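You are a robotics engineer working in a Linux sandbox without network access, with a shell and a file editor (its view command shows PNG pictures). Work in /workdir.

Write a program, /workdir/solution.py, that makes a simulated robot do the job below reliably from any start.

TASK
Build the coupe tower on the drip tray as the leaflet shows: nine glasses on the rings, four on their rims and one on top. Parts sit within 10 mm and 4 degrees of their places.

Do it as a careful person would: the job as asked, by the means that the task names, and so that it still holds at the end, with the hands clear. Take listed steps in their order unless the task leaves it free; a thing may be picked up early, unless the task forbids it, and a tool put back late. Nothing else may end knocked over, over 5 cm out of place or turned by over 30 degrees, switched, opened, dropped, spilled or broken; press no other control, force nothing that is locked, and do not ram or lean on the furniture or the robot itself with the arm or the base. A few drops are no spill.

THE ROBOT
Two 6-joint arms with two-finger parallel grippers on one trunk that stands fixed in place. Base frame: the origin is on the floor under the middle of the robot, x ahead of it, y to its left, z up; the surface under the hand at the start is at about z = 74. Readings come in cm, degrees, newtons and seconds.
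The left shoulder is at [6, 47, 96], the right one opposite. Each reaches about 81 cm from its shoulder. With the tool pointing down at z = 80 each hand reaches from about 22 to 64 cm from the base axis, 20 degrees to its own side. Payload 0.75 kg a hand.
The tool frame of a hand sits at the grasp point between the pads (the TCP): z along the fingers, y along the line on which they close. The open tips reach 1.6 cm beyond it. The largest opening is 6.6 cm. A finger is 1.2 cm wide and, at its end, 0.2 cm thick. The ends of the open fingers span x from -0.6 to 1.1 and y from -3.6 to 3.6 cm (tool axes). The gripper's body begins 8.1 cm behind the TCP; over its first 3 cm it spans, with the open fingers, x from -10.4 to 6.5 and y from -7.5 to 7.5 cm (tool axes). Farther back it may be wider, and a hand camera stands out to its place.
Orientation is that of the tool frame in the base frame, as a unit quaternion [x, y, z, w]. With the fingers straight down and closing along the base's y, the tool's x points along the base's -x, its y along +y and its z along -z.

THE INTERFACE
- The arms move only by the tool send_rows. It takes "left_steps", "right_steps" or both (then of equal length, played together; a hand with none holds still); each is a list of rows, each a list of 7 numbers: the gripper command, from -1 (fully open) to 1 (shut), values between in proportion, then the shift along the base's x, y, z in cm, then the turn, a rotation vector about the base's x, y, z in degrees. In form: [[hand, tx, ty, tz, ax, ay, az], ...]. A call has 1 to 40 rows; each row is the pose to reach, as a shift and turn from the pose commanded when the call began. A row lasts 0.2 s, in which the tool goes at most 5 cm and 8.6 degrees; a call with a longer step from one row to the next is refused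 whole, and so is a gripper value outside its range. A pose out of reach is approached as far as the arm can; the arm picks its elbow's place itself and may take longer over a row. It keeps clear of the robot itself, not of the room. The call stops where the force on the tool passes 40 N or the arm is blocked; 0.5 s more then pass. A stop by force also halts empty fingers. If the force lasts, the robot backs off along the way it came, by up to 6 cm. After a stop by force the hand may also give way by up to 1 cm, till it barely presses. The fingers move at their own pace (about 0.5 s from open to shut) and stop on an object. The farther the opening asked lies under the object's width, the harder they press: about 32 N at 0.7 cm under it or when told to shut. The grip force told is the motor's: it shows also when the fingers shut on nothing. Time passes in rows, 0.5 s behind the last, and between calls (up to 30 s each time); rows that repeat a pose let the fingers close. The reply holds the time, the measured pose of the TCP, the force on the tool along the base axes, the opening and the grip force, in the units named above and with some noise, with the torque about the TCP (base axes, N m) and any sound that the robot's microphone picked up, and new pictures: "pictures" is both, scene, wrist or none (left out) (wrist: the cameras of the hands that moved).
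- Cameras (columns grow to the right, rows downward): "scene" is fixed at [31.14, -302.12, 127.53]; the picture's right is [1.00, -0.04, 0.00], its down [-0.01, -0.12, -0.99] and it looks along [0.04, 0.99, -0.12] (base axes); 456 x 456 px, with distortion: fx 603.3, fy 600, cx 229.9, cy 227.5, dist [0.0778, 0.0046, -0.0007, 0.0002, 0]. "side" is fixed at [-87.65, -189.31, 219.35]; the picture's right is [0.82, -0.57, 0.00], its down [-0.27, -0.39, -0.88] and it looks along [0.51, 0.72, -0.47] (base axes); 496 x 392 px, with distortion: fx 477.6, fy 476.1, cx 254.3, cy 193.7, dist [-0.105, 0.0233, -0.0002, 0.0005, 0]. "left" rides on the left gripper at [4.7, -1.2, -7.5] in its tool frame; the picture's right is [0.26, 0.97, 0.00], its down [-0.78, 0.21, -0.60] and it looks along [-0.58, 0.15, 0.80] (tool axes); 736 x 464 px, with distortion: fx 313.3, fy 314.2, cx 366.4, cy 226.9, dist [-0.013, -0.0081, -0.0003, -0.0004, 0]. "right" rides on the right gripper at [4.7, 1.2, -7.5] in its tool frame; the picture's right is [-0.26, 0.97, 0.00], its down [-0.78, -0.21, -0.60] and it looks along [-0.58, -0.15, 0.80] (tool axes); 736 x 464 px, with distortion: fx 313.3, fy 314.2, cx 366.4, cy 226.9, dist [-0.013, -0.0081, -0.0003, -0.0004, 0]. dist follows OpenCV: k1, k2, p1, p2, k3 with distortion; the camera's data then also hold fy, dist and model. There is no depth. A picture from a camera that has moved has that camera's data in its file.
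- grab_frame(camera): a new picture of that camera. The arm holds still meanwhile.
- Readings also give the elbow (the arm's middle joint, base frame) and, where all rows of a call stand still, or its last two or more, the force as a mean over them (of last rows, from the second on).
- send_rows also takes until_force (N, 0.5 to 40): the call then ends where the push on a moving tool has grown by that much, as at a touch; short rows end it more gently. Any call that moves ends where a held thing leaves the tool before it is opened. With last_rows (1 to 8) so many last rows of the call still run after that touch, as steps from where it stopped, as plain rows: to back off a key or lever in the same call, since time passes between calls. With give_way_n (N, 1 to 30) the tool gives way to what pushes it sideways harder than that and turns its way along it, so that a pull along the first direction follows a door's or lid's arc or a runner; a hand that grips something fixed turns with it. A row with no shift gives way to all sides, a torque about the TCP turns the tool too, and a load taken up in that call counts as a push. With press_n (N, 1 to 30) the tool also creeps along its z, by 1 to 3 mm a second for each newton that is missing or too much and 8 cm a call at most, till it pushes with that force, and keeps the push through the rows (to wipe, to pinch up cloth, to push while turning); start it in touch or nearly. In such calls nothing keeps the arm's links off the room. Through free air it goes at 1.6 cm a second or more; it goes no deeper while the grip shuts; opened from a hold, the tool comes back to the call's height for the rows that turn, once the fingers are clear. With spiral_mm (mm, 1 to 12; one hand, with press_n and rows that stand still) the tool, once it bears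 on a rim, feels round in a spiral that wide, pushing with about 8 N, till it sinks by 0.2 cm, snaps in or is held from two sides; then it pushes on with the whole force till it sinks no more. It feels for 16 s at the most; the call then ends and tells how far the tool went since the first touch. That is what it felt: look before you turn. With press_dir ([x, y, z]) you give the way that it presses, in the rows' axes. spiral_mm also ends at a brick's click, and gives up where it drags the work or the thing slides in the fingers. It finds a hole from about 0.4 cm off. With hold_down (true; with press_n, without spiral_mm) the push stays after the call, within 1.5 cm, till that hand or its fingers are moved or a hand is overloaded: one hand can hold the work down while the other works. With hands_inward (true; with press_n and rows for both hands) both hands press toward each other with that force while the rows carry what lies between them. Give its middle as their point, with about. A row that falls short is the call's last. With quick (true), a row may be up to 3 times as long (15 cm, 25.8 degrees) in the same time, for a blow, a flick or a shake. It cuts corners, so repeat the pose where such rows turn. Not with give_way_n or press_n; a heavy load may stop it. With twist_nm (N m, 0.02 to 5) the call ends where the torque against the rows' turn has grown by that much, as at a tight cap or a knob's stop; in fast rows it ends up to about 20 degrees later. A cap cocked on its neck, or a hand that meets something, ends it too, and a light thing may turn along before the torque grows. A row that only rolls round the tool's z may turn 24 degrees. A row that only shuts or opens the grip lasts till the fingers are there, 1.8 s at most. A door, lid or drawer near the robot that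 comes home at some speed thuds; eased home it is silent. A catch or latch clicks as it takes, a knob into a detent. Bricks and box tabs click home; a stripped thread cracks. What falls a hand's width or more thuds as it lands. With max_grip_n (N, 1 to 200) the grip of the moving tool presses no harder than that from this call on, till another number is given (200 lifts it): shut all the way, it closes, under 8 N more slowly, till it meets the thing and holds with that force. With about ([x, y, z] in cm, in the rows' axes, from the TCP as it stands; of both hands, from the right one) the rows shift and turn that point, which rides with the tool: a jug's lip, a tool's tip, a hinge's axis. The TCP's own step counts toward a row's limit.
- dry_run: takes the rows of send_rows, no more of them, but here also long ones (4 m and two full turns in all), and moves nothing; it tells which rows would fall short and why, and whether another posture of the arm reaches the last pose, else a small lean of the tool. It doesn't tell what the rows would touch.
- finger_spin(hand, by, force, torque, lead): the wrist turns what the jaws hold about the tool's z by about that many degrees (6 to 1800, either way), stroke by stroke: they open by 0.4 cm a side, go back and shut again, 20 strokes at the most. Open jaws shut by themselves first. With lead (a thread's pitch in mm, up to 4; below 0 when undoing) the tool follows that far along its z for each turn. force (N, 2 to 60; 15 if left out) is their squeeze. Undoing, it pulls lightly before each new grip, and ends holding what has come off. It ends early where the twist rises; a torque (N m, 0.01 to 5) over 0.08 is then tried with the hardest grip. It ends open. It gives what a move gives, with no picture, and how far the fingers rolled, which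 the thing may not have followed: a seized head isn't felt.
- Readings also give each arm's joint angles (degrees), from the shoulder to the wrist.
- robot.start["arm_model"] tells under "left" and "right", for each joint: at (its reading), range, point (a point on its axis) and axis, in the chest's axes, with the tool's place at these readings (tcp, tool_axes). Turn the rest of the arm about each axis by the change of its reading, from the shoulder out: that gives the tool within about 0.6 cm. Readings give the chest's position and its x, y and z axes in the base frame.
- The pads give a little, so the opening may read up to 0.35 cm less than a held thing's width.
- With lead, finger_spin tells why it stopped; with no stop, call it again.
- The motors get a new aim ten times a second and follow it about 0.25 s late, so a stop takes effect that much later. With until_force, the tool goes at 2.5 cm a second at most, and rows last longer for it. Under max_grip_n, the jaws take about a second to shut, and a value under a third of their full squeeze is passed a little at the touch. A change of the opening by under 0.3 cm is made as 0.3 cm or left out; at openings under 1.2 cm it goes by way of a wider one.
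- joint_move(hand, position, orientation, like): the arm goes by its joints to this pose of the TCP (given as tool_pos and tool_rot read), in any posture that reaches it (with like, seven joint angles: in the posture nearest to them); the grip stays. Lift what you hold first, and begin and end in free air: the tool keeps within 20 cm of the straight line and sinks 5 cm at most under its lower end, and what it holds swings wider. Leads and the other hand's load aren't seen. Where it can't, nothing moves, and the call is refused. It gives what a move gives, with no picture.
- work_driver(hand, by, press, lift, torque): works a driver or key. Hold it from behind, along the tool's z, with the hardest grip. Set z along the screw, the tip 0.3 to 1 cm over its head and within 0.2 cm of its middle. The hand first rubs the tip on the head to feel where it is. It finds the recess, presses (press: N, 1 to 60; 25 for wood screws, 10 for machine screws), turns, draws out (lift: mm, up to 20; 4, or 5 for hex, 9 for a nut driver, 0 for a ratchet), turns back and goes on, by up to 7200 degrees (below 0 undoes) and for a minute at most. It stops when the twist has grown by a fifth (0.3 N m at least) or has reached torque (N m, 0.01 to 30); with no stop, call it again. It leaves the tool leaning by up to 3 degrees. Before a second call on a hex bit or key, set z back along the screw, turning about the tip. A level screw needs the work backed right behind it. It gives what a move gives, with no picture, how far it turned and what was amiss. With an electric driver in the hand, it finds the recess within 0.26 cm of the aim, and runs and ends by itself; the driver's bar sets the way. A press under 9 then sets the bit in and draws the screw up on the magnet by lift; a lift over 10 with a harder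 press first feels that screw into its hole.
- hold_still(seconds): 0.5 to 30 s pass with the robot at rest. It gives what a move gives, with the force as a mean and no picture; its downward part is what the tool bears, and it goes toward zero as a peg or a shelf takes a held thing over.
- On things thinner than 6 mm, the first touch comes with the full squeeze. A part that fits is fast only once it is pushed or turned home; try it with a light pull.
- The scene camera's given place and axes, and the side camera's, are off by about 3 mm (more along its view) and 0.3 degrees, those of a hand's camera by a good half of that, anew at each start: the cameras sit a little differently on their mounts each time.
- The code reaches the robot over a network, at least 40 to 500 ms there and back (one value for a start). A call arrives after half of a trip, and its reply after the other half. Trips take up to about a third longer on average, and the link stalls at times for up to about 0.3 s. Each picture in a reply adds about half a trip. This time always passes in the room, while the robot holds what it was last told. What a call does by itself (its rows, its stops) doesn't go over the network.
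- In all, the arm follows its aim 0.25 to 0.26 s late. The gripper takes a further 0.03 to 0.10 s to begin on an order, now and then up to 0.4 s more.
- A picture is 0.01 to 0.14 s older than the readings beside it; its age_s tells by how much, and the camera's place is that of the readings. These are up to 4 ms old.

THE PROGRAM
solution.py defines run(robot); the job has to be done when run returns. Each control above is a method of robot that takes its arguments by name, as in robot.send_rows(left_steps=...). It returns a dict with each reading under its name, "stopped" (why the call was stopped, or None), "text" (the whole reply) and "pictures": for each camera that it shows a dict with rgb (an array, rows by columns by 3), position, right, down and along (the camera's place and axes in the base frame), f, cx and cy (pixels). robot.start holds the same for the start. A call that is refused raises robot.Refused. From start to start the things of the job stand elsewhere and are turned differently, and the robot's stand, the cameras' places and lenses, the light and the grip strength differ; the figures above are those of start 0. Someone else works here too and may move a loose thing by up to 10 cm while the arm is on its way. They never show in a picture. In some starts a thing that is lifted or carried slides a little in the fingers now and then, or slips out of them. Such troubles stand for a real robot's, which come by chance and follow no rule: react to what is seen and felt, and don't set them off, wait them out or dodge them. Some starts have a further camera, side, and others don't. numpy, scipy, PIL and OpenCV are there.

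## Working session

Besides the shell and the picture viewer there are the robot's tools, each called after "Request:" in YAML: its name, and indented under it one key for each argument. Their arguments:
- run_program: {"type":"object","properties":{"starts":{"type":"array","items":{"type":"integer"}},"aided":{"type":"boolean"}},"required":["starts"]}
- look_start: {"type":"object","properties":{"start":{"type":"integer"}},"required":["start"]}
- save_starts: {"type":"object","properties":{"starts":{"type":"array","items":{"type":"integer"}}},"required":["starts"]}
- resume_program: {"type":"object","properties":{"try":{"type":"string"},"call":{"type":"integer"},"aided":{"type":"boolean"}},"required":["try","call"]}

Start 0 reads:
clock: 0.0
left_tool_pos: [34.75, 29.45, 106.0]
left_tool_rot: [0.0, 1.0, 0.001, -0.003]
left_wrist_force: [-0.3, 0.2, -0.3]
left_wrist_torque: [0.0, -0.03, 0.0]
left_width: 6.59
left_gripper_force: 0.2
left_joint angles: [31.3, -4.1, 0.0, 94.8, 0.1, 89.6, 31.3]
left_elbow: [9.3, 44.99, 126.31]
right_tool_pos: [28.0, -7.22, 94.8]
right_tool_rot: [0.0, 1.0, -0.004, -0.004]
right_wrist_force: [1.0, 0.2, 0.0]
right_wrist_torque: [-0.02, -0.01, -0.03]
right_width: 6.59
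right_gripper_force: 0.1
right_joint angles: [61.0, 21.5, 0.0, 82.0, 0.2, 77.3, 60.8]
right_elbow: [14.02, -32.6, 121.69]
chest position: [0.01, -0.01, 95.99]
chest axes: [[1.0, 0.0, 0.0], [0.0, 1.0, 0.0], [0.0, 0.0, 1.0]]
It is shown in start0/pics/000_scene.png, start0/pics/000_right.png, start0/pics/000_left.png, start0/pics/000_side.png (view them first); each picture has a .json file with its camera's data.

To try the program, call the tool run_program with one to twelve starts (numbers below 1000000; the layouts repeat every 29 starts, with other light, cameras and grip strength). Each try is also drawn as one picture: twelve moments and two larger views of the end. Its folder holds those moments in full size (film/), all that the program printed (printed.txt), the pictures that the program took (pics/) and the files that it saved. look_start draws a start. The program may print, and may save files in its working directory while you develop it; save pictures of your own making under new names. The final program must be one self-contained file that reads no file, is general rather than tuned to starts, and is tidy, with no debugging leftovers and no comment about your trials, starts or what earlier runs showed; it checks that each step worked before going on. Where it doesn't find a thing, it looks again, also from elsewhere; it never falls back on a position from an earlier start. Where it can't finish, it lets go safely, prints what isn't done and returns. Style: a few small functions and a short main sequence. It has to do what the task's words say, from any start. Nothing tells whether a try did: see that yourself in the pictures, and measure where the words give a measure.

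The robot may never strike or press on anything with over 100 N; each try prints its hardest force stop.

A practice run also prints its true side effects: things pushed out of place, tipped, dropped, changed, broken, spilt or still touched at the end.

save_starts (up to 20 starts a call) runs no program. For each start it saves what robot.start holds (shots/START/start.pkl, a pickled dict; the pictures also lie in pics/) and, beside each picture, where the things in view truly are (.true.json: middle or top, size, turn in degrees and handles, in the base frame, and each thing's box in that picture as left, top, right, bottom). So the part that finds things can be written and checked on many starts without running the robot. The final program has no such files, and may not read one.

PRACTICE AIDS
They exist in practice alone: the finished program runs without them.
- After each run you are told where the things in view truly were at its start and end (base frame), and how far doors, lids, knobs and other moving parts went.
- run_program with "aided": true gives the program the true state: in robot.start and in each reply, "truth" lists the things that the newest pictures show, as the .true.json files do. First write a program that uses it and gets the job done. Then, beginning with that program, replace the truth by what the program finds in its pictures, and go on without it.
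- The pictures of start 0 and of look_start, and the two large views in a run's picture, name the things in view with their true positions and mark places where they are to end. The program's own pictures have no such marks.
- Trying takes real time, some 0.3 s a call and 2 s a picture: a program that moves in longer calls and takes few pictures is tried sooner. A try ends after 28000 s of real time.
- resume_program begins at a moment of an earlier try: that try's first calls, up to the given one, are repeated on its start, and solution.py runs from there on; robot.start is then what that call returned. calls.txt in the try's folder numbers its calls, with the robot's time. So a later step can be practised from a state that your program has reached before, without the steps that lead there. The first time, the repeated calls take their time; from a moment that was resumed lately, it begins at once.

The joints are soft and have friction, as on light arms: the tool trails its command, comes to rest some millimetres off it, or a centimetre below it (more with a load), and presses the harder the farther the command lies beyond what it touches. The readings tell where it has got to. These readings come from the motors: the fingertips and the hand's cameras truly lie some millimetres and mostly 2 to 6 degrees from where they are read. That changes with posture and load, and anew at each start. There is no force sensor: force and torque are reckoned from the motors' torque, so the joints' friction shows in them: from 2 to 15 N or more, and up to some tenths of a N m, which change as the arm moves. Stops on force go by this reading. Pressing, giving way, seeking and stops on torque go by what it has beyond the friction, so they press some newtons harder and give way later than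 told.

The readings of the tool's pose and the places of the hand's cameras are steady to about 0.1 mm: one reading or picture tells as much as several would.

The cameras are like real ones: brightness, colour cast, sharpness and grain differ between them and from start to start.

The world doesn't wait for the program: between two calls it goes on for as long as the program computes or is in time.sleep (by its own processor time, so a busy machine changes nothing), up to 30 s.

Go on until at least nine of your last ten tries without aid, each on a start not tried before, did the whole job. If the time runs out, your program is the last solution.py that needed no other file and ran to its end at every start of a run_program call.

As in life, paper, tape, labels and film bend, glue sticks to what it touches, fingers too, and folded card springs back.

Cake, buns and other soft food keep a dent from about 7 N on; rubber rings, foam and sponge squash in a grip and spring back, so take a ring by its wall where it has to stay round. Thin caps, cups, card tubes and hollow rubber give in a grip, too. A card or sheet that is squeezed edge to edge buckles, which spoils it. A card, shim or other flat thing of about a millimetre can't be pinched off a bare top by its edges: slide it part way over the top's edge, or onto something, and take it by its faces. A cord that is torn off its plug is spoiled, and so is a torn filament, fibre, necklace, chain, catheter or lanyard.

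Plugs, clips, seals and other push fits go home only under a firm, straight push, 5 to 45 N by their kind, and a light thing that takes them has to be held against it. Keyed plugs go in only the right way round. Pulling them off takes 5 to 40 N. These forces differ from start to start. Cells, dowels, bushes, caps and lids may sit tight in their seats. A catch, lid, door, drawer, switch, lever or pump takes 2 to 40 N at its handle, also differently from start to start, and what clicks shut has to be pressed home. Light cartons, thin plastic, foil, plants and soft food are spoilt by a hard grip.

```bash
cd /workdir; ls -laR . | head -50; nproc; free -g; python3 -c "import numpy, scipy, cv2, PIL; print(numpy.__version__, scipy.__version__, cv2.__version__, PIL.__version__)"; python3 --version
```

```text
.:
total 16
drwxr-xr-x  4 agent agent 4096 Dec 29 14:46 .
drwxr-xr-x 22 root  root  4096 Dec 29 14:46 ..
drwxr-xr-x  2 agent agent 4096 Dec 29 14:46 pics
drwxr-xr-x  3 agent agent 4096 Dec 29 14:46 start0

./pics:
total 8
drwxr-xr-x 2 agent agent 4096 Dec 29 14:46 .
drwxr-xr-x 4 agent agent 4096 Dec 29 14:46 ..

./start0:
total 12
drwxr-xr-x 3 agent agent 4096 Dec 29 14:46 .
drwxr-xr-x 4 agent agent 4096 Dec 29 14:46 ..
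drwxr-xr-x 2 agent agent 4096 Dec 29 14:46 pics

./start0/pics:
total 1524
drwxr-xr-x 2 agent agent   4096 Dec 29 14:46 .
drwxr-xr-x 3 agent agent   4096 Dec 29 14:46 ..
-rw-r--r-- 1 agent agent    276 Jan  1  1970 000_left.json
-rw-r--r-- 1 agent agent 509257 Jan  1  1970 000_left.png
-rw-r--r-- 1 agent agent    274 Jan  1  1970 000_right.json
-rw-r--r-- 1 agent agent 418147 Jan  1  1970 000_right.png
-rw-r--r-- 1 agent agent    275 Jan  1  1970 000_scene.json
-rw-r--r-- 1 agent agent 319973 Jan  1  1970 000_scene.png
-rw-r--r-- 1 agent agent    274 Jan  1  1970 000_side.json
-rw-r--r-- 1 agent agent 276709 Jan  1  1970 000_side.png
2
               total        used        free      shared  buff/cache   available
Mem:               3           0           3           0           0           3
Swap:              0           0           0
2.3.5 1.16.1 4.12.0 12.3.0
Python 3.13.15
```

View /workdir/start0/pics/000_scene.png

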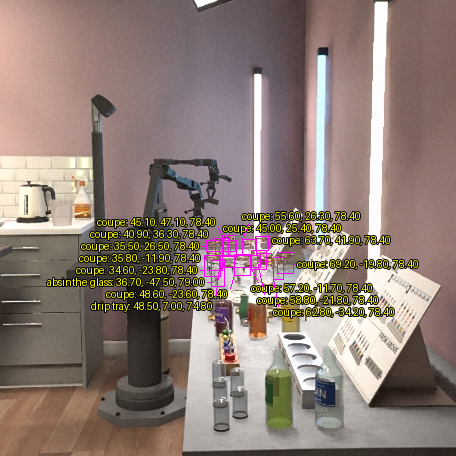

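View /workdir/start0/pics/000_right.png

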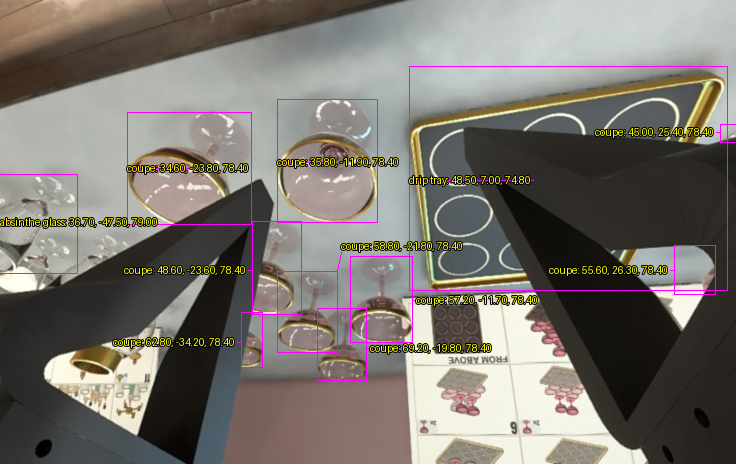

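View /workdir/start0/pics/000_left.png

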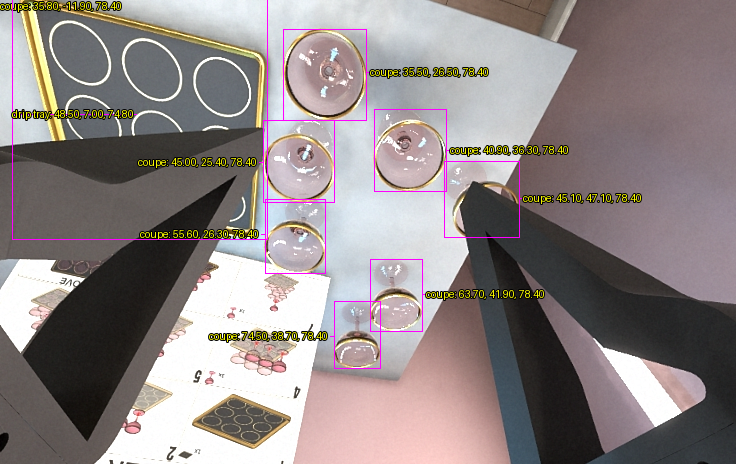

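View /workdir/start0/pics/000_side.png

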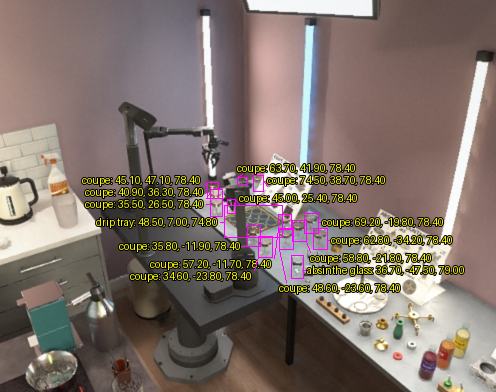

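Request:
save_starts:
  starts: [0,1,2,3,4,5,6,7,8,9,10,11,12,13,14]

```text
shots/0: start.pkl, pics/000_scene.true.json, pics/000_right.true.json, pics/000_left.true.json, pics/000_side.true.json
shots/1: start.pkl, pics/000_scene.true.json, pics/000_right.true.json, pics/000_left.true.json, pics/000_side.true.json
shots/2: start.pkl, pics/000_scene.true.json, pics/000_right.true.json, pics/000_left.true.json, pics/000_side.true.json
shots/3: start.pkl, pics/000_scene.true.json, pics/000_right.true.json, pics/000_left.true.json, pics/000_side.true.json
shots/4: start.pkl, pics/000_scene.true.json, pics/000_right.true.json, pics/000_left.true.json, pics/000_side.true.json
shots/5: start.pkl, pics/000_scene.true.json, pics/000_right.true.json, pics/000_left.true.json, pics/000_side.true.json
shots/6: start.pkl, pics/000_scene.true.json, pics/000_right.true.json, pics/000_left.true.json, pics/000_side.true.json
shots/7: start.pkl, pics/000_scene.true.json, pics/000_right.true.json, pics/000_left.true.json, pics/000_side.true.json
shots/8: start.pkl, pics/000_scene.true.json, pics/000_right.true.json, pics/000_left.true.json, pics/000_side.true.json
shots/9: start.pkl, pics/000_scene.true.json, pics/000_right.true.json, pics/000_left.true.json, pics/000_side.true.json
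shots/10: start.pkl, pics/000_scene.true.json, pics/000_right.true.json, pics/000_left.true.json, pics/000_side.true.json
shots/11: start.pkl, pics/000_scene.true.json, pics/000_right.true.json, pics/000_left.true.json, pics/000_side.true.json
shots/12: start.pkl, pics/000_scene.true.json, pics/000_right.true.json, pics/000_left.true.json, pics/000_side.true.json
shots/13: start.pkl, pics/000_scene.true.json, pics/000_right.true.json, pics/000_left.true.json, pics/000_side.true.json
shots/14: start.pkl, pics/000_scene.true.json, pics/000_right.true.json, pics/000_left.true.json, pics/000_side.true.json
```

```bash
cd /workdir; cat start0/pics/*.json; ls -R shots | head -40
```

```text
{"position": [30.09, 28.27, 113.68], "right": [-0.2568, 0.9665, 0.0034], "down": [0.7789, 0.2049, 0.5928], "along": [0.5722, 0.1549, -0.8054], "f": 313.3, "cx": 366.4, "cy": 226.9, "fy": 314.2, "dist": [-0.013, -0.0081, -0.0003, -0.0004, 0], "model": "radial", "age_s": 0.099}{"position": [23.29, -5.89, 102.3], "right": [0.2548, 0.967, -0.0107], "down": [0.781, -0.1991, 0.592], "along": [0.5703, -0.1591, -0.8059], "f": 313.3, "cx": 366.4, "cy": 226.9, "fy": 314.2, "dist": [-0.013, -0.0081, -0.0003, -0.0004, 0], "model": "radial", "age_s": 0.077}{"position": [31.14, -302.12, 127.53], "right": [0.999, -0.0436, 0.0], "down": [-0.0051, -0.1163, -0.9932], "along": [0.0433, 0.9923, -0.1164], "f": 603.3, "cx": 229.9, "cy": 227.5, "fy": 600.0, "dist": [0.0778, 0.0046, -0.0007, 0.0002, 0], "model": "radial", "age_s": 0.086}{"position": [-87.65, -189.31, 219.35], "right": [0.8203, -0.5719, 0.0], "down": [-0.2685, -0.385, -0.883], "along": [0.505, 0.7243, -0.4694], "f": 477.6, "cx": 254.3, "cy": 193.7, "fy": 476.1, "dist": [-0.105, 0.0233, -0.0002, 0.0005, 0], "model": "radial", "age_s": 0.083}shots:
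0
1
10
11
12
13
14
2
3
4
5
6
7
8
9

shots/0:
pics
start.pkl

shots/0/pics:
000_left.json
000_left.png
000_left.true.json
000_right.json
000_right.png
000_right.true.json
000_scene.json
000_scene.png
000_scene.true.json
000_side.json
000_side.png
000_side.true.json

shots/1:
pics
start.pkl

shots/1/pics:
```

Request:
save_starts:
  starts: [15,16,17,18,19,20,21,22,23,24,25,26,27,28]

```text
shots/15: start.pkl, pics/000_scene.true.json, pics/000_right.true.json, pics/000_left.true.json, pics/000_side.true.json
shots/16: start.pkl, pics/000_scene.true.json, pics/000_right.true.json, pics/000_left.true.json, pics/000_side.true.json
shots/17: start.pkl, pics/000_scene.true.json, pics/000_right.true.json, pics/000_left.true.json, pics/000_side.true.json
shots/18: start.pkl, pics/000_scene.true.json, pics/000_right.true.json, pics/000_left.true.json, pics/000_side.true.json
shots/19: start.pkl, pics/000_scene.true.json, pics/000_right.true.json, pics/000_left.true.json, pics/000_side.true.json
shots/20: start.pkl, pics/000_scene.true.json, pics/000_right.true.json, pics/000_left.true.json, pics/000_side.true.json
shots/21: start.pkl, pics/000_scene.true.json, pics/000_right.true.json, pics/000_left.true.json, pics/000_side.true.json
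shots/22: start.pkl, pics/000_scene.true.json, pics/000_right.true.json, pics/000_left.true.json, pics/000_side.true.json
shots/23: start.pkl, pics/000_scene.true.json, pics/000_right.true.json, pics/000_left.true.json, pics/000_side.true.json
shots/24: start.pkl, pics/000_scene.true.json, pics/000_right.true.json, pics/000_left.true.json, pics/000_side.true.json
shots/25: start.pkl, pics/000_scene.true.json, pics/000_right.true.json, pics/000_left.true.json, pics/000_side.true.json
shots/26: start.pkl, pics/000_scene.true.json, pics/000_right.true.json, pics/000_left.true.json, pics/000_side.true.json
shots/27: start.pkl, pics/000_scene.true.json, pics/000_right.true.json, pics/000_left.true.json, pics/000_side.true.json
shots/28: start.pkl, pics/000_scene.true.json, pics/000_right.true.json, pics/000_left.true.json, pics/000_side.true.json
```

```bash
cd /workdir; cat shots/0/pics/000_right.true.json; echo; cat shots/0/pics/000_side.true.json; python3 -c "
import pickle
s=pickle.load(open('shots/0/start.pkl','rb'))
for k,v in s.items():
    if k=='pictures':
        for c,p in v.items():
            print(c,{a:(b if a!='rgb' else b.shape) for a,b in p.items()})
    else: print(k,':',v)
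"
```

```text
{"time_s": 0.0, "things": [{"name": "coupe", "centre": [35.5, 26.5, 78.4], "size": [7.4, 7.4, 8.9], "yaw": 90.0, "tilt": 0, "foot_top_z": [74.0, 82.9]}, {"name": "coupe", "centre": [45.0, 25.4, 78.4], "size": [7.4, 7.4, 8.9], "yaw": 84.0, "tilt": 0, "foot_top_z": [74.0, 82.9], "box": [720, 124, 757, 142]}, {"name": "coupe", "centre": [55.6, 26.3, 78.4], "size": [7.4, 7.4, 8.9], "yaw": 80.0, "tilt": 0, "foot_top_z": [74.0, 82.9], "box": [674, 245, 715, 294]}, {"name": "coupe", "centre": [40.9, 36.3, 78.4], "size": [7.4, 7.4, 8.9], "yaw": 82.0, "tilt": 0, "foot_top_z": [74.0, 82.9]}, {"name": "coupe", "centre": [45.1, 47.1, 78.4], "size": [7.4, 7.4, 8.9], "yaw": 94.0, "tilt": 0, "foot_top_z": [74.0, 82.9]}, {"name": "coupe", "centre": [74.5, 38.7, 78.4], "size": [7.4, 7.4, 8.9], "yaw": 0.0, "tilt": 0, "foot_top_z": [74.0, 82.9]}, {"name": "coupe", "centre": [63.7, 41.9, 78.4], "size": [7.4, 7.4, 8.9], "yaw": 64.0, "tilt": 0, "foot_top_z": [74.0, 82.9]}, {"name": "coupe", "centre": [35.8, -11.9, 78.4], "size": [7.4, 7.4, 8.9], "yaw": 97.0, "tilt": 0, "foot_top_z": [74.0, 82.9], "box": [277, 99, 377, 222]}, {"name": "coupe", "centre": [69.2, -19.8, 78.4], "size": [7.4, 7.4, 8.9], "yaw": -7.0, "tilt": 0, "foot_top_z": [74.0, 82.9], "box": [317, 308, 366, 380]}, {"name": "coupe", "centre": [57.2, -11.7, 78.4], "size": [7.4, 7.4, 8.9], "yaw": 81.0, "tilt": 0, "foot_top_z": [74.0, 82.9], "box": [350, 256, 412, 342]}, {"name": "coupe", "centre": [34.6, -23.8, 78.4], "size": [7.4, 7.4, 8.9], "yaw": 72.0, "tilt": 0, "foot_top_z": [74.0, 82.9], "box": [127, 112, 251, 224]}, {"name": "coupe", "centre": [58.8, -21.8, 78.4], "size": [7.4, 7.4, 8.9], "yaw": 101.0, "tilt": 0, "foot_top_z": [74.0, 82.9], "box": [277, 271, 337, 352]}, {"name": "coupe", "centre": [62.8, -34.2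, 78.4], "size": [7.4, 7.4, 8.9], "yaw": 46.0, "tilt": 0, "foot_top_z": [74.0, 82.9], "box": [241, 312, 262, 367]}, {"name": "coupe", "centre": [48.6, -23.6, 78.4], "size": [7.4, 7.4, 8.9], "yaw": 93.0, "tilt": 0, "foot_top_z": [74.0, 82.9], "box": [252, 221, 301, 314]}, {"name": "drip tray", "centre": [48.5, 7.0, 74.8], "size": [25.0, 25.0, 1.6], "yaw": -90.0, "tilt": 0, "foot_top_z": [74.0, 75.6], "box": [409, 66, 727, 290]}, {"name": "absinthe glass", "centre": [36.7, -47.5, 79.0], "size": [5.8, 5.8, 10.1], "yaw": 90.0, "tilt": 0, "foot_top_z": [74.0, 84.1], "box": [-26, 174, 77, 273]}]}
{"time_s": 0.0, "things": [{"name": "coupe", "centre": [35.5, 26.5, 78.4], "size": [7.4, 7.4, 8.9], "yaw": 90.0, "tilt": 0, "foot_top_z": [74.0, 82.9], "box": [210, 198, 222, 216]}, {"name": "coupe", "centre": [45.0, 25.4, 78.4], "size": [7.4, 7.4, 8.9], "yaw": 84.0, "tilt": 0, "foot_top_z": [74.0, 82.9], "box": [227, 199, 235, 213]}, {"name": "coupe", "centre": [55.6, 26.3, 78.4], "size": [7.4, 7.4, 8.9], "yaw": 80.0, "tilt": 0, "foot_top_z": [74.0, 82.9]}, {"name": "coupe", "centre": [40.9, 36.3, 78.4], "size": [7.4, 7.4, 8.9], "yaw": 82.0, "tilt": 0, "foot_top_z": [74.0, 82.9], "box": [210, 189, 222, 198]}, {"name": "coupe", "centre": [45.1, 47.1, 78.4], "size": [7.4, 7.4, 8.9], "yaw": 94.0, "tilt": 0, "foot_top_z": [74.0, 82.9], "box": [207, 182, 218, 198]}, {"name": "coupe", "centre": [74.5, 38.7, 78.4], "size": [7.4, 7.4, 8.9], "yaw": 0.0, "tilt": 0, "foot_top_z": [74.0, 82.9], "box": [253, 175, 263, 191]}, {"name": "coupe", "centre": [63.7, 41.9, 78.4], "size": [7.4, 7.4, 8.9], "yaw": 64.0, "tilt": 0, "foot_top_z": [74.0, 82.9], "box": [237, 177, 247, 184]}, {"name": "coupe", "centre": [35.8, -11.9, 78.4], "size": [7.4, 7.4, 8.9], "yaw": 97.0, "tilt": 0, "foot_top_z": [74.0, 82.9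], "box": [247, 225, 260, 246]}, {"name": "coupe", "centre": [69.2, -19.8, 78.4], "size": [7.4, 7.4, 8.9], "yaw": -7.0, "tilt": 0, "foot_top_z": [74.0, 82.9], "box": [304, 213, 318, 233]}, {"name": "coupe", "centre": [57.2, -11.7, 78.4], "size": [7.4, 7.4, 8.9], "yaw": 81.0, "tilt": 0, "foot_top_z": [74.0, 82.9], "box": [278, 214, 291, 229]}, {"name": "coupe", "centre": [34.6, -23.8, 78.4], "size": [7.4, 7.4, 8.9], "yaw": 72.0, "tilt": 0, "foot_top_z": [74.0, 82.9], "box": [258, 236, 272, 257]}, {"name": "coupe", "centre": [58.8, -21.8, 78.4], "size": [7.4, 7.4, 8.9], "yaw": 101.0, "tilt": 0, "foot_top_z": [74.0, 82.9], "box": [292, 220, 306, 241]}, {"name": "coupe", "centre": [62.8, -34.2, 78.4], "size": [7.4, 7.4, 8.9], "yaw": 46.0, "tilt": 0, "foot_top_z": [74.0, 82.9], "box": [313, 228, 327, 249]}, {"name": "coupe", "centre": [48.6, -23.6, 78.4], "size": [7.4, 7.4, 8.9], "yaw": 93.0, "tilt": 0, "foot_top_z": [74.0, 82.9], "box": [279, 228, 293, 249]}, {"name": "drip tray", "centre": [48.5, 7.0, 74.8], "size": [25.0, 25.0, 1.6], "yaw": -90.0, "tilt": 0, "foot_top_z": [74.0, 75.6], "box": [224, 205, 282, 237]}, {"name": "absinthe glass", "centre": [36.7, -47.5, 79.0], "size": [5.8, 5.8, 10.1], "yaw": 90.0, "tilt": 0, "foot_top_z": [74.0, 84.1], "box": [291, 255, 303, 278]}]}stopped : None
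text : clock: 0.0
left_tool_pos: [34.75, 29.45, 106.0]
left_tool_rot: [0.0, 1.0, 0.001, -0.003]
left_wrist_force: [-0.3, 0.2, -0.3]
left_wrist_torque: [0.0, -0.03, 0.0]
left_width: 6.59
left_gripper_force: 0.2
left_joint angles: [31.3, -4.1, 0.0, 94.8, 0.1, 89.6, 31.3]
left_elbow: [9.3, 44.99, 126.31]
right_tool_pos: [28.0, -7.22, 94.8]
right_tool_rot: [0.0, 1.0, -0.004, -0.004]
right_wrist_force: [1.0, 0.2, 0.0]
right_wrist_torque: [-0.02, -0.01, -0.03]
right_width: 6.59
right_gripper_force: 0.1
right_joint angles: [61.0, 21.5, 0.0, 82.0, 0.2, 77.3, 60.8]
right_elbow: [14.02, -32.6, 121.69]
chest position: [0.01, -0.01, 95.99]
chest axes: [[1.0, 0.0, 0.0], [0.0, 1.0, 0.0], [0.0, 0.0, 1.0]]
clock : 0.0
left_tool_pos : [34.75, 29.45, 106.0]
left_tool_rot : [0.0, 1.0, 0.001, -0.003]
left_wrist_force : [-0.3, 0.2, -0.3]
left_wrist_torque : [0.0, -0.03, 0.0]
left_width : 6.59
left_gripper_force : 0.2
left_joint angles : [31.3, -4.1, 0.0, 94.8, 0.1, 89.6, 31.3]
left_elbow : [9.3, 44.99, 126.31]
right_tool_pos : [28.0, -7.22, 94.8]
right_tool_rot : [0.0, 1.0, -0.004, -0.004]
right_wrist_force : [1.0, 0.2, 0.0]
right_wrist_torque : [-0.02, -0.01, -0.03]
right_width : 6.59
right_gripper_force : 0.1
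right_joint angles : [61.0, 21.5, 0.0, 82.0, 0.2, 77.3, 60.8]
right_elbow : [14.02, -32.6, 121.69]
chest position : [0.01, -0.01, 95.99]
chest axes : [[1.0, 0.0, 0.0], [0.0, 1.0, 0.0], [0.0, 0.0, 1.0]]
scene {'position': array([  31.14, -302.12,  127.53]), 'right': array([ 0.999 , -0.0436,  0.    ]), 'down': array([-0.0051, -0.1163, -0.9932]), 'along': array([ 0.0433,  0.9923, -0.1164]), 'f': 603.3, 'cx': 229.9, 'cy': 227.5, 'fy': 600.0, 'dist': array([ 0.0778,  0.0046, -0.0007,  0.0002,  0.    ]), 'model': 'radial', 'age_s': 0.086, 'rgb': (456, 456, 3)}
right {'position': array([ 23.29,  -5.89, 102.3 ]), 'right': array([ 0.2548,  0.967 , -0.0107]), 'down': array([ 0.781 , -0.1991,  0.592 ]), 'along': array([ 0.5703, -0.1591, -0.8059]), 'f': 313.3, 'cx': 366.4, 'cy': 226.9, 'fy': 314.2, 'dist': array([-0.013 , -0.0081, -0.0003, -0.0004,  0.    ]), 'model': 'radial', 'age_s': 0.077, 'rgb': (464, 736, 3)}
left {'position': array([ 30.09,  28.27, 113.68]), 'right': array([-0.2568,  0.9665,  0.0034]), 'down': array([0.7789, 0.2049, 0.5928]), 'along': array([ 0.5722,  0.1549, -0.8054]), 'f': 313.3, 'cx': 366.4, 'cy': 226.9, 'fy': 314.2, 'dist': array([-0.013 , -0.0081, -0.0003, -0.0004,  0.    ]), 'model': 'radial', 'age_s': 0.099, 'rgb': (464, 736, 3)}
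side {'position': array([ -87.65, -189.31,  219.35]), 'right': array([ 0.8203, -0.5719,  0.    ]), 'down': array([-0.2685, -0.385 , -0.883 ]), 'along': array([ 0.505 ,  0.7243, -0.4694]), 'f': 477.6, 'cx': 254.3, 'cy': 193.7, 'fy': 476.1, 'dist': array([-0.105 ,  0.0233, -0.0002,  0.0005,  0.    ]), 'model': 'radial', 'age_s': 0.083, 'rgb': (392, 496, 3)}
arm_model : {'left': {'at': [31.35, -4.06, 0.0, 94.8, 0.1, 89.65, 31.32], 'range': [[-175.0, 175.0], [-104.0, 70.0], [0.0, 0.0], [2.0, 178.0], [-175.0, 175.0], [-105.0, 126.0], [-175.0, 175.0]], 'point': [[6.0, 47.0, -4.8], [6.0, 47.0, 0.0], [6.0, 47.0, 0.0], [9.26, 45.02, 30.35], [26.34, 34.61, 30.09], [34.88, 29.41, 29.96], [34.81, 29.43, 19.48]], 'axis': [[0.0, 0.0, -1.0], [0.5202, 0.854, 0.0], [0.0, 0.0, 0.0], [0.5202, 0.854, 0.0], [-0.854, 0.5202, 0.0129], [0.5202, 0.854, -0.0017], [0.0066, -0.0021, 1.0]], 'slides': [False, False, False, False, False, False, False], 'tcp': [34.75, 29.45, 9.99], 'tool_axes': [[-1.0, -0.0004, 0.0058], [-0.0004, 1.0, 0.0021], [-0.0058, 0.0021, -1.0]]}, 'right': {'at': [60.97, 21.48, 0.0, 81.95, 0.24, 77.26, 60.83], 'range': [[-175.0, 175.0], [-104.0, 70.0], [0.0, 0.0], [2.0, 178.0], [-175.0, 175.0], [-105.0, 126.0], [-175.0, 175.0]], 'point': [[6.0, -47.0, -4.81], [6.0, -47.0, 0.0], [6.0, -47.0, 0.0], [14.02, -32.55, 25.74], [23.46, -15.54, 21.09], [28.18, -7.04, 18.77], [28.08, -7.13, 8.3]], 'axis': [[0.0, 0.0, 1.0], [-0.8743, 0.4853, 0.0], [0.0, 0.0, 0.0], [-0.8743, 0.4853, 0.0], [0.472, 0.8504, -0.2322], [-0.8739, 0.4862, 0.0041], [-0.0094, -0.0086, -0.9999]], 'slides': [False, False, False, False, False, False, False], 'tcp': [28.0, -7.21, -1.2], 'tool_axes': [[-1.0, -0.0006, 0.0086], [-0.0007, 1.0, -0.0086], [-0.0086, -0.0086, -0.9999]]}}
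```

```bash
cd /workdir; mkdir -p dev; cat > dev/layouts.py <<'E'
import json,glob,pickle,numpy as np,cv2
W=[]
for s in range(29):
    th={}
    for f in glob.glob(f'shots/{s}/pics/*.true.json'):
        for t in json.load(open(f))['things']:
            th[(t['name'],tuple(t['centre']))]=t
    st=pickle.load(open(f'shots/{s}/start.pkl','rb'))
    c=[t for t in th.values() if t['name']=='coupe']
    o=[t for t in th.values() if t['name']!='coupe']
    print(s,len(c),{tuple(t['size']) for t in c},{tuple(t['foot_top_z']) for t in c},[(t['name'],t['centre'],t['size'],t['yaw']) for t in o],st['left_tool_pos'],st['right_tool_pos'],st['chest position'],list(st['pictures']))
    im=np.full((400,500,3),255,np.uint8)
    P=lambda x,y:(int(250-y*3.6),int(380-x*3.6))
    for t in th.values():
        x,y,z=t['centre']
        if t['name']=='drip tray':
            a=np.radians(t['yaw']);R=np.array([[np.cos(a),-np.sin(a)],[np.sin(a),np.cos(a)]])
            pts=[P(*(np.array([x,y])+R@np.array(p)*t['size'][0]/2)) for p in [(1,1),(1,-1),(-1,-1),(-1,1)]]
            cv2.polylines(im,[np.array(pts)],True,(0,0,0))
        else: cv2.circle(im,P(x,y),int(t['size'][0]/2*3.6),(0,0,255) if t['name']=='coupe' else (255,0,0))
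    for y in(47,-47): cv2.circle(im,P(6,y),5,(0,128,0),-1)
    cv2.putText(im,str(s),(5,20),0,0.7,(0,0,0),2)
    cv2.rectangle(im,(0,0),(499,399),(0,0,0))
    W.append(im)
W.append(W[0]*0+255)
cv2.imwrite('dev/lay_a.png',np.vstack([np.hstack(W[i*4:i*4+4]) for i in range(4)]))
W+= [W[-1]]*2
cv2.imwrite('dev/lay_b.png',np.vstack([np.hstack(W[i*4:i*4+4]) for i in range(4,8)]))
E
python3 dev/layouts.py
```

```text
0 14 {(7.4, 7.4, 8.9)} {(74.0, 82.9)} [('drip tray', [48.5, 7.0, 74.8], [25.0, 25.0, 1.6], -90.0), ('absinthe glass', [36.7, -47.5, 79.0], [5.8, 5.8, 10.1], 90.0)] [34.75, 29.45, 106.0] [28.0, -7.22, 94.8] [0.01, -0.01, 95.99] ['scene', 'right', 'left', 'side']
1 14 {(7.4, 7.4, 8.9)} {(74.0, 82.9)} [('drip tray', [43.5, 2.0, 74.8], [25.0, 25.0, 1.6], -90.0), ('tower leaflet', [68.3, -9.1, 87.3], [42.0, 19.3, 26.5], -91.0)] [44.58, 34.84, 101.13] [28.26, -6.33, 94.76] [-0.0, -0.02, 95.99] ['scene', 'right', 'left', 'side']
2 14 {(7.4, 7.4, 8.9)} {(74.0, 82.9)} [('drip tray', [38.5, -3.0, 74.8], [25.0, 25.0, 1.6], -90.0), ('tower leaflet', [67.2, 3.5, 87.3], [42.0, 19.3, 26.5], -76.0)] [36.38, 20.73, 105.22] [39.53, -13.74, 97.58] [-0.0, -0.01, 95.99] ['scene', 'right', 'left', 'side']
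3 14 {(7.4, 7.4, 8.9)} {(74.0, 82.9)} [('drip tray', [38.5, -3.0, 74.8], [25.0, 25.0, 1.6], -90.0), ('tower leaflet', [65.8, -2.6, 87.3], [42.0, 19.3, 26.5], -97.0)] [30.99, 17.21, 107.29] [28.08, -7.36, 106.27] [0.0, -0.01, 96.0] ['scene', 'right', 'left', 'side']
4 14 {(7.4, 7.4, 8.9)} {(74.0, 82.9)} [('drip tray', [43.5, 2.0, 74.8], [25.0, 25.0, 1.6], -90.0), ('tower leaflet', [69.6, 4.0, 87.3], [42.0, 19.3, 26.5], -88.0)] [34.78, 23.28, 107.15] [34.63, -7.34, 98.09] [0.0, -0.01, 96.0] ['scene', 'right', 'left', 'side']
5 14 {(7.4, 7.4, 8.9)} {(74.0, 82.9)} [('drip tray', [38.5, 2.0, 74.8], [25.0, 25.0, 1.6], -90.0), ('tower leaflet', [68.2, 2.4, 87.3], [42.0, 19.3, 26.5], -76.0)] [41.66, 32.87, 98.3] [34.97, -5.22, 98.67] [-0.02, 0.0, 96.02] ['scene', 'right', 'left', 'side']
6 14 {(7.4, 7.4, 8.9)} {(74.0, 82.9)} [('drip tray', [48.5, 7.0, 74.8], [25.0, 25.0, 1.6], -90.0), ('tower leaflet', [75.1, 8.1, 87.3], [42.0, 19.3, 26.5], -94.0)] [43.36, 28.92, 100.78] [34.87, -5.82, 99.65] [-0.0, 0.02, 96.01] ['scene', 'right', 'left', 'side']
7 14 {(7.4, 7.4, 8.9)} {(74.0, 82.9)} [('drip tray', [38.5, 2.0, 74.8], [25.0, 25.0, 1.6], -90.0), ('tower leaflet', [66.9, 2.0, 87.3], [42.0, 19.3, 26.5], -90.0)] [36.81, 19.97, 100.87] [28.55, -5.17, 105.95] [-0.01, -0.0, 95.99] ['scene', 'right', 'left', 'side']
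8 14 {(7.4, 7.4, 8.9)} {(74.0, 82.9)} [('drip tray', [43.5, 2.0, 74.8], [25.0, 25.0, 1.6], -90.0), ('tower leaflet', [70.5, 5.1, 87.3], [42.0, 19.3, 26.5], -88.0)] [39.68, 25.89, 103.05] [28.23, -6.66, 105.45] [0.02, -0.01, 96.0] ['scene', 'right', 'left', 'side']
9 14 {(7.4, 7.4, 8.9)} {(74.0, 82.9)} [('drip tray', [38.5, -3.0, 74.8], [25.0, 25.0, 1.6], -90.0), ('tower leaflet', [64.1, -6.4, 87.3], [42.0, 19.3, 26.5], -94.0)] [32.76, 13.37, 98.78] [31.78, -15.65, 105.63] [-0.0, 0.01, 95.99] ['scene', 'right', 'left', 'side']
10 14 {(7.4, 7.4, 8.9)} {(74.0, 82.9)} [('drip tray', [38.5, -3.0, 74.8], [25.0, 25.0, 1.6], -90.0), ('tower leaflet', [67.2, 1.7, 87.3], [42.0, 19.3, 26.5], -94.0)] [35.75, 21.66, 97.78] [33.97, -9.88, 98.1] [-0.01, -0.01, 95.99] ['scene', 'right', 'left', 'side']
11 14 {(7.4, 7.4, 8.9)} {(74.0, 82.9)} [('drip tray', [43.5, 2.0, 74.8], [25.0, 25.0, 1.6], -90.0), ('tower leaflet', [73.1, -4.0, 87.3], [42.0, 19.3, 26.5], -79.0)] [45.24, 33.86, 99.26] [34.66, -6.91, 98.37] [-0.01, -0.0, 95.99] ['scene', 'right', 'left', 'side']
12 14 {(7.4, 7.4, 8.9)} {(74.0, 82.9)} [('drip tray', [43.5, 2.0, 74.8], [25.0, 25.0, 1.6], -90.0), ('tower leaflet', [68.7, 4.5, 87.3], [42.0, 19.3, 26.5], -92.0)] [34.86, 23.09, 98.05] [27.75, -8.54, 107.53] [-0.01, 0.02, 96.0] ['scene', 'right', 'left', 'side']
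13 14 {(7.4, 7.4, 8.9)} {(74.0, 82.9)} [('drip tray', [43.5, 2.0, 74.8], [25.0, 25.0, 1.6], -90.0), ('tower leaflet', [71.3, -0.7, 87.3], [42.0, 19.3, 26.5], -84.0)] [35.74, 21.69, 100.3] [33.58, -11.2, 104.91] [-0.02, -0.01, 96.02] ['scene', 'right', 'left', 'side']
14 14 {(7.4, 7.4, 8.9)} {(74.0, 82.9)} [('drip tray', [38.5, 2.0, 74.8], [25.0, 25.0, 1.6], -90.0), ('tower leaflet', [66.9, 2.0, 87.3], [42.0, 19.3, 26.5], -90.0)] [34.89, 23.13, 106.19] [34.63, -7.32, 102.18] [-0.01, -0.0, 96.0] ['scene', 'right', 'left', 'side']
15 14 {(7.4, 7.4, 8.9)} {(74.0, 82.9)} [('drip tray', [38.5, -3.0, 74.8], [25.0, 25.0, 1.6], -90.0), ('tower leaflet', [65.4, -6.2, 87.3], [42.0, 19.3, 26.5], -85.0)] [32.43, 14.35, 105.98] [41.49, -19.45, 97.45] [-0.01, -0.03, 96.0] ['scene', 'right', 'left', 'side']
16 14 {(7.4, 7.4, 8.9)} {(74.0, 82.9)} [('drip tray', [38.5, -3.0, 74.8], [25.0, 25.0, 1.6], -90.0), ('tower leaflet', [66.9, -3.0, 87.3], [42.0, 19.3, 26.5], -90.0)] [38.82, 21.86, 100.23] [31.87, -15.5, 105.31] [-0.01, 0.01, 96.0] ['scene', 'right', 'left', 'side']
17 14 {(7.4, 7.4, 8.9)} {(74.0, 82.9)} [('drip tray', [38.5, 2.0, 74.8], [25.0, 25.0, 1.6], -90.0), ('tower leaflet', [65.6, 0.0, 87.3], [42.0, 19.3, 26.5], -85.0)] [36.03, 21.25, 102.17] [33.84, -10.3, 97.5] [0.0, -0.0, 95.99] ['scene', 'right', 'left', 'side']
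18 14 {(7.4, 7.4, 8.9)} {(74.0, 82.9)} [('drip tray', [38.5, -3.0, 74.8], [25.0, 25.0, 1.6], -90.0), ('tower leaflet', [64.7, -5.3, 87.3], [42.0, 19.3, 26.5], -95.0)] [32.73, 13.46, 99.53] [34.11, -9.33, 103.02] [0.01, -0.01, 95.99] ['scene', 'right', 'left', 'side']
19 14 {(7.4, 7.4, 8.9)} {(74.0, 82.9)} [('absinthe glass', [35.5, -57.0, 79.0], [5.8, 5.8, 10.1], 90.0), ('absinthe glass', [45.0, -57.0, 79.0], [5.8, 5.8, 10.1], 90.0)] [45.21, 35.1, 97.71] [38.03, -63.99, 98.73] [-0.01, 0.0, 96.0] ['scene', 'right', 'left', 'side']
20 14 {(7.4, 7.4, 8.9)} {(74.0, 82.9)} [('drip tray', [38.5, -3.0, 74.8], [25.0, 25.0, 1.6], -90.0), ('tower leaflet', [66.2, -0.4, 87.3], [42.0, 19.3, 26.5], -99.0)] [37.77, 17.99, 99.08] [32.19, -14.73, 102.75] [-0.01, -0.01, 96.0] ['scene', 'right', 'left', 'side']
21 14 {(7.4, 7.4, 8.9)} {(74.0, 82.9)} [('drip tray', [38.5, 2.0, 74.8], [25.0, 25.0, 1.6], -90.0), ('tower leaflet', [66.6, 1.6, 87.3], [42.0, 19.3, 26.5], -87.0)] [43.96, 30.15, 101.95] [33.98, -9.85, 101.6] [0.02, 0.0, 96.0] ['scene', 'right', 'left', 'side']
22 14 {(7.4, 7.4, 8.9)} {(74.0, 82.9)} [('drip tray', [53.5, 2.0, 74.8], [25.0, 25.0, 1.6], -90.0), ('absinthe glass', [41.7, -52.5, 79.0], [5.8, 5.8, 10.1], 90.0)] [24.82, 65.91, 106.51] [37.41, -18.69, 97.46] [-0.01, 0.01, 95.98] ['scene', 'right', 'left', 'side']
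23 14 {(7.4, 7.4, 8.9)} {(74.0, 82.9)} [('drip tray', [43.5, 2.0, 74.8], [25.0, 25.0, 1.6], -90.0), ('tower leaflet', [70.0, -0.4, 87.3], [42.0, 19.3, 26.5], -95.0)] [34.28, 24.04, 103.84] [35.04, -5.18, 102.67] [-0.0, -0.02, 96.0] ['scene', 'right', 'left', 'side']
24 14 {(7.4, 7.4, 8.9)} {(74.0, 82.9)} [('drip tray', [38.5, -3.0, 74.8], [25.0, 25.0, 1.6], -90.0), ('tower leaflet', [62.6, -1.7, 87.3], [42.0, 19.3, 26.5], -89.0)] [34.94, 22.99, 101.21] [33.06, -12.67, 99.58] [-0.0, 0.0, 96.0] ['scene', 'right', 'left', 'side']
25 14 {(7.4, 7.4, 8.9)} {(74.0, 82.9)} [('drip tray', [38.5, 7.0, 74.8], [25.0, 25.0, 1.6], -90.0), ('tower leaflet', [65.0, 8.0, 87.3], [42.0, 19.3, 26.5], -88.0)] [33.64, 36.0, 98.32] [28.9, 0.84, 94.56] [-0.0, 0.01, 96.01] ['scene', 'right', 'left', 'side']
26 14 {(7.4, 7.4, 8.9)} {(74.0, 82.9)} [('drip tray', [43.5, 2.0, 74.8], [25.0, 25.0, 1.6], -90.0), ('tower leaflet', [72.8, 1.9, 87.3], [42.0, 19.3, 26.5], -88.0)] [21.94, 68.11, 96.33] [34.41, -8.11, 100.78] [0.0, 0.0, 95.99] ['scene', 'right', 'left', 'side']
27 14 {(7.4, 7.4, 8.9)} {(74.0, 82.9)} [('drip tray', [38.5, -3.0, 74.8], [25.0, 25.0, 1.6], -90.0), ('tower leaflet', [64.7, -2.7, 87.3], [42.0, 19.3, 26.5], -91.0)] [37.24, 19.14, 99.27] [38.24, -16.98, 97.81] [-0.0, 0.02, 96.01] ['scene', 'right', 'left', 'side']
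28 14 {(7.4, 7.4, 8.9)} {(74.0, 82.9)} [('drip tray', [43.5, 2.0, 74.8], [25.0, 25.0, 1.6], -90.0), ('tower leaflet', [73.6, 1.9, 87.3], [42.0, 19.3, 26.5], -79.0)] [30.84, 17.46, 107.65] [34.75, -6.59, 99.61] [-0.0, 0.0, 96.0] ['scene', 'right', 'left', 'side']
```

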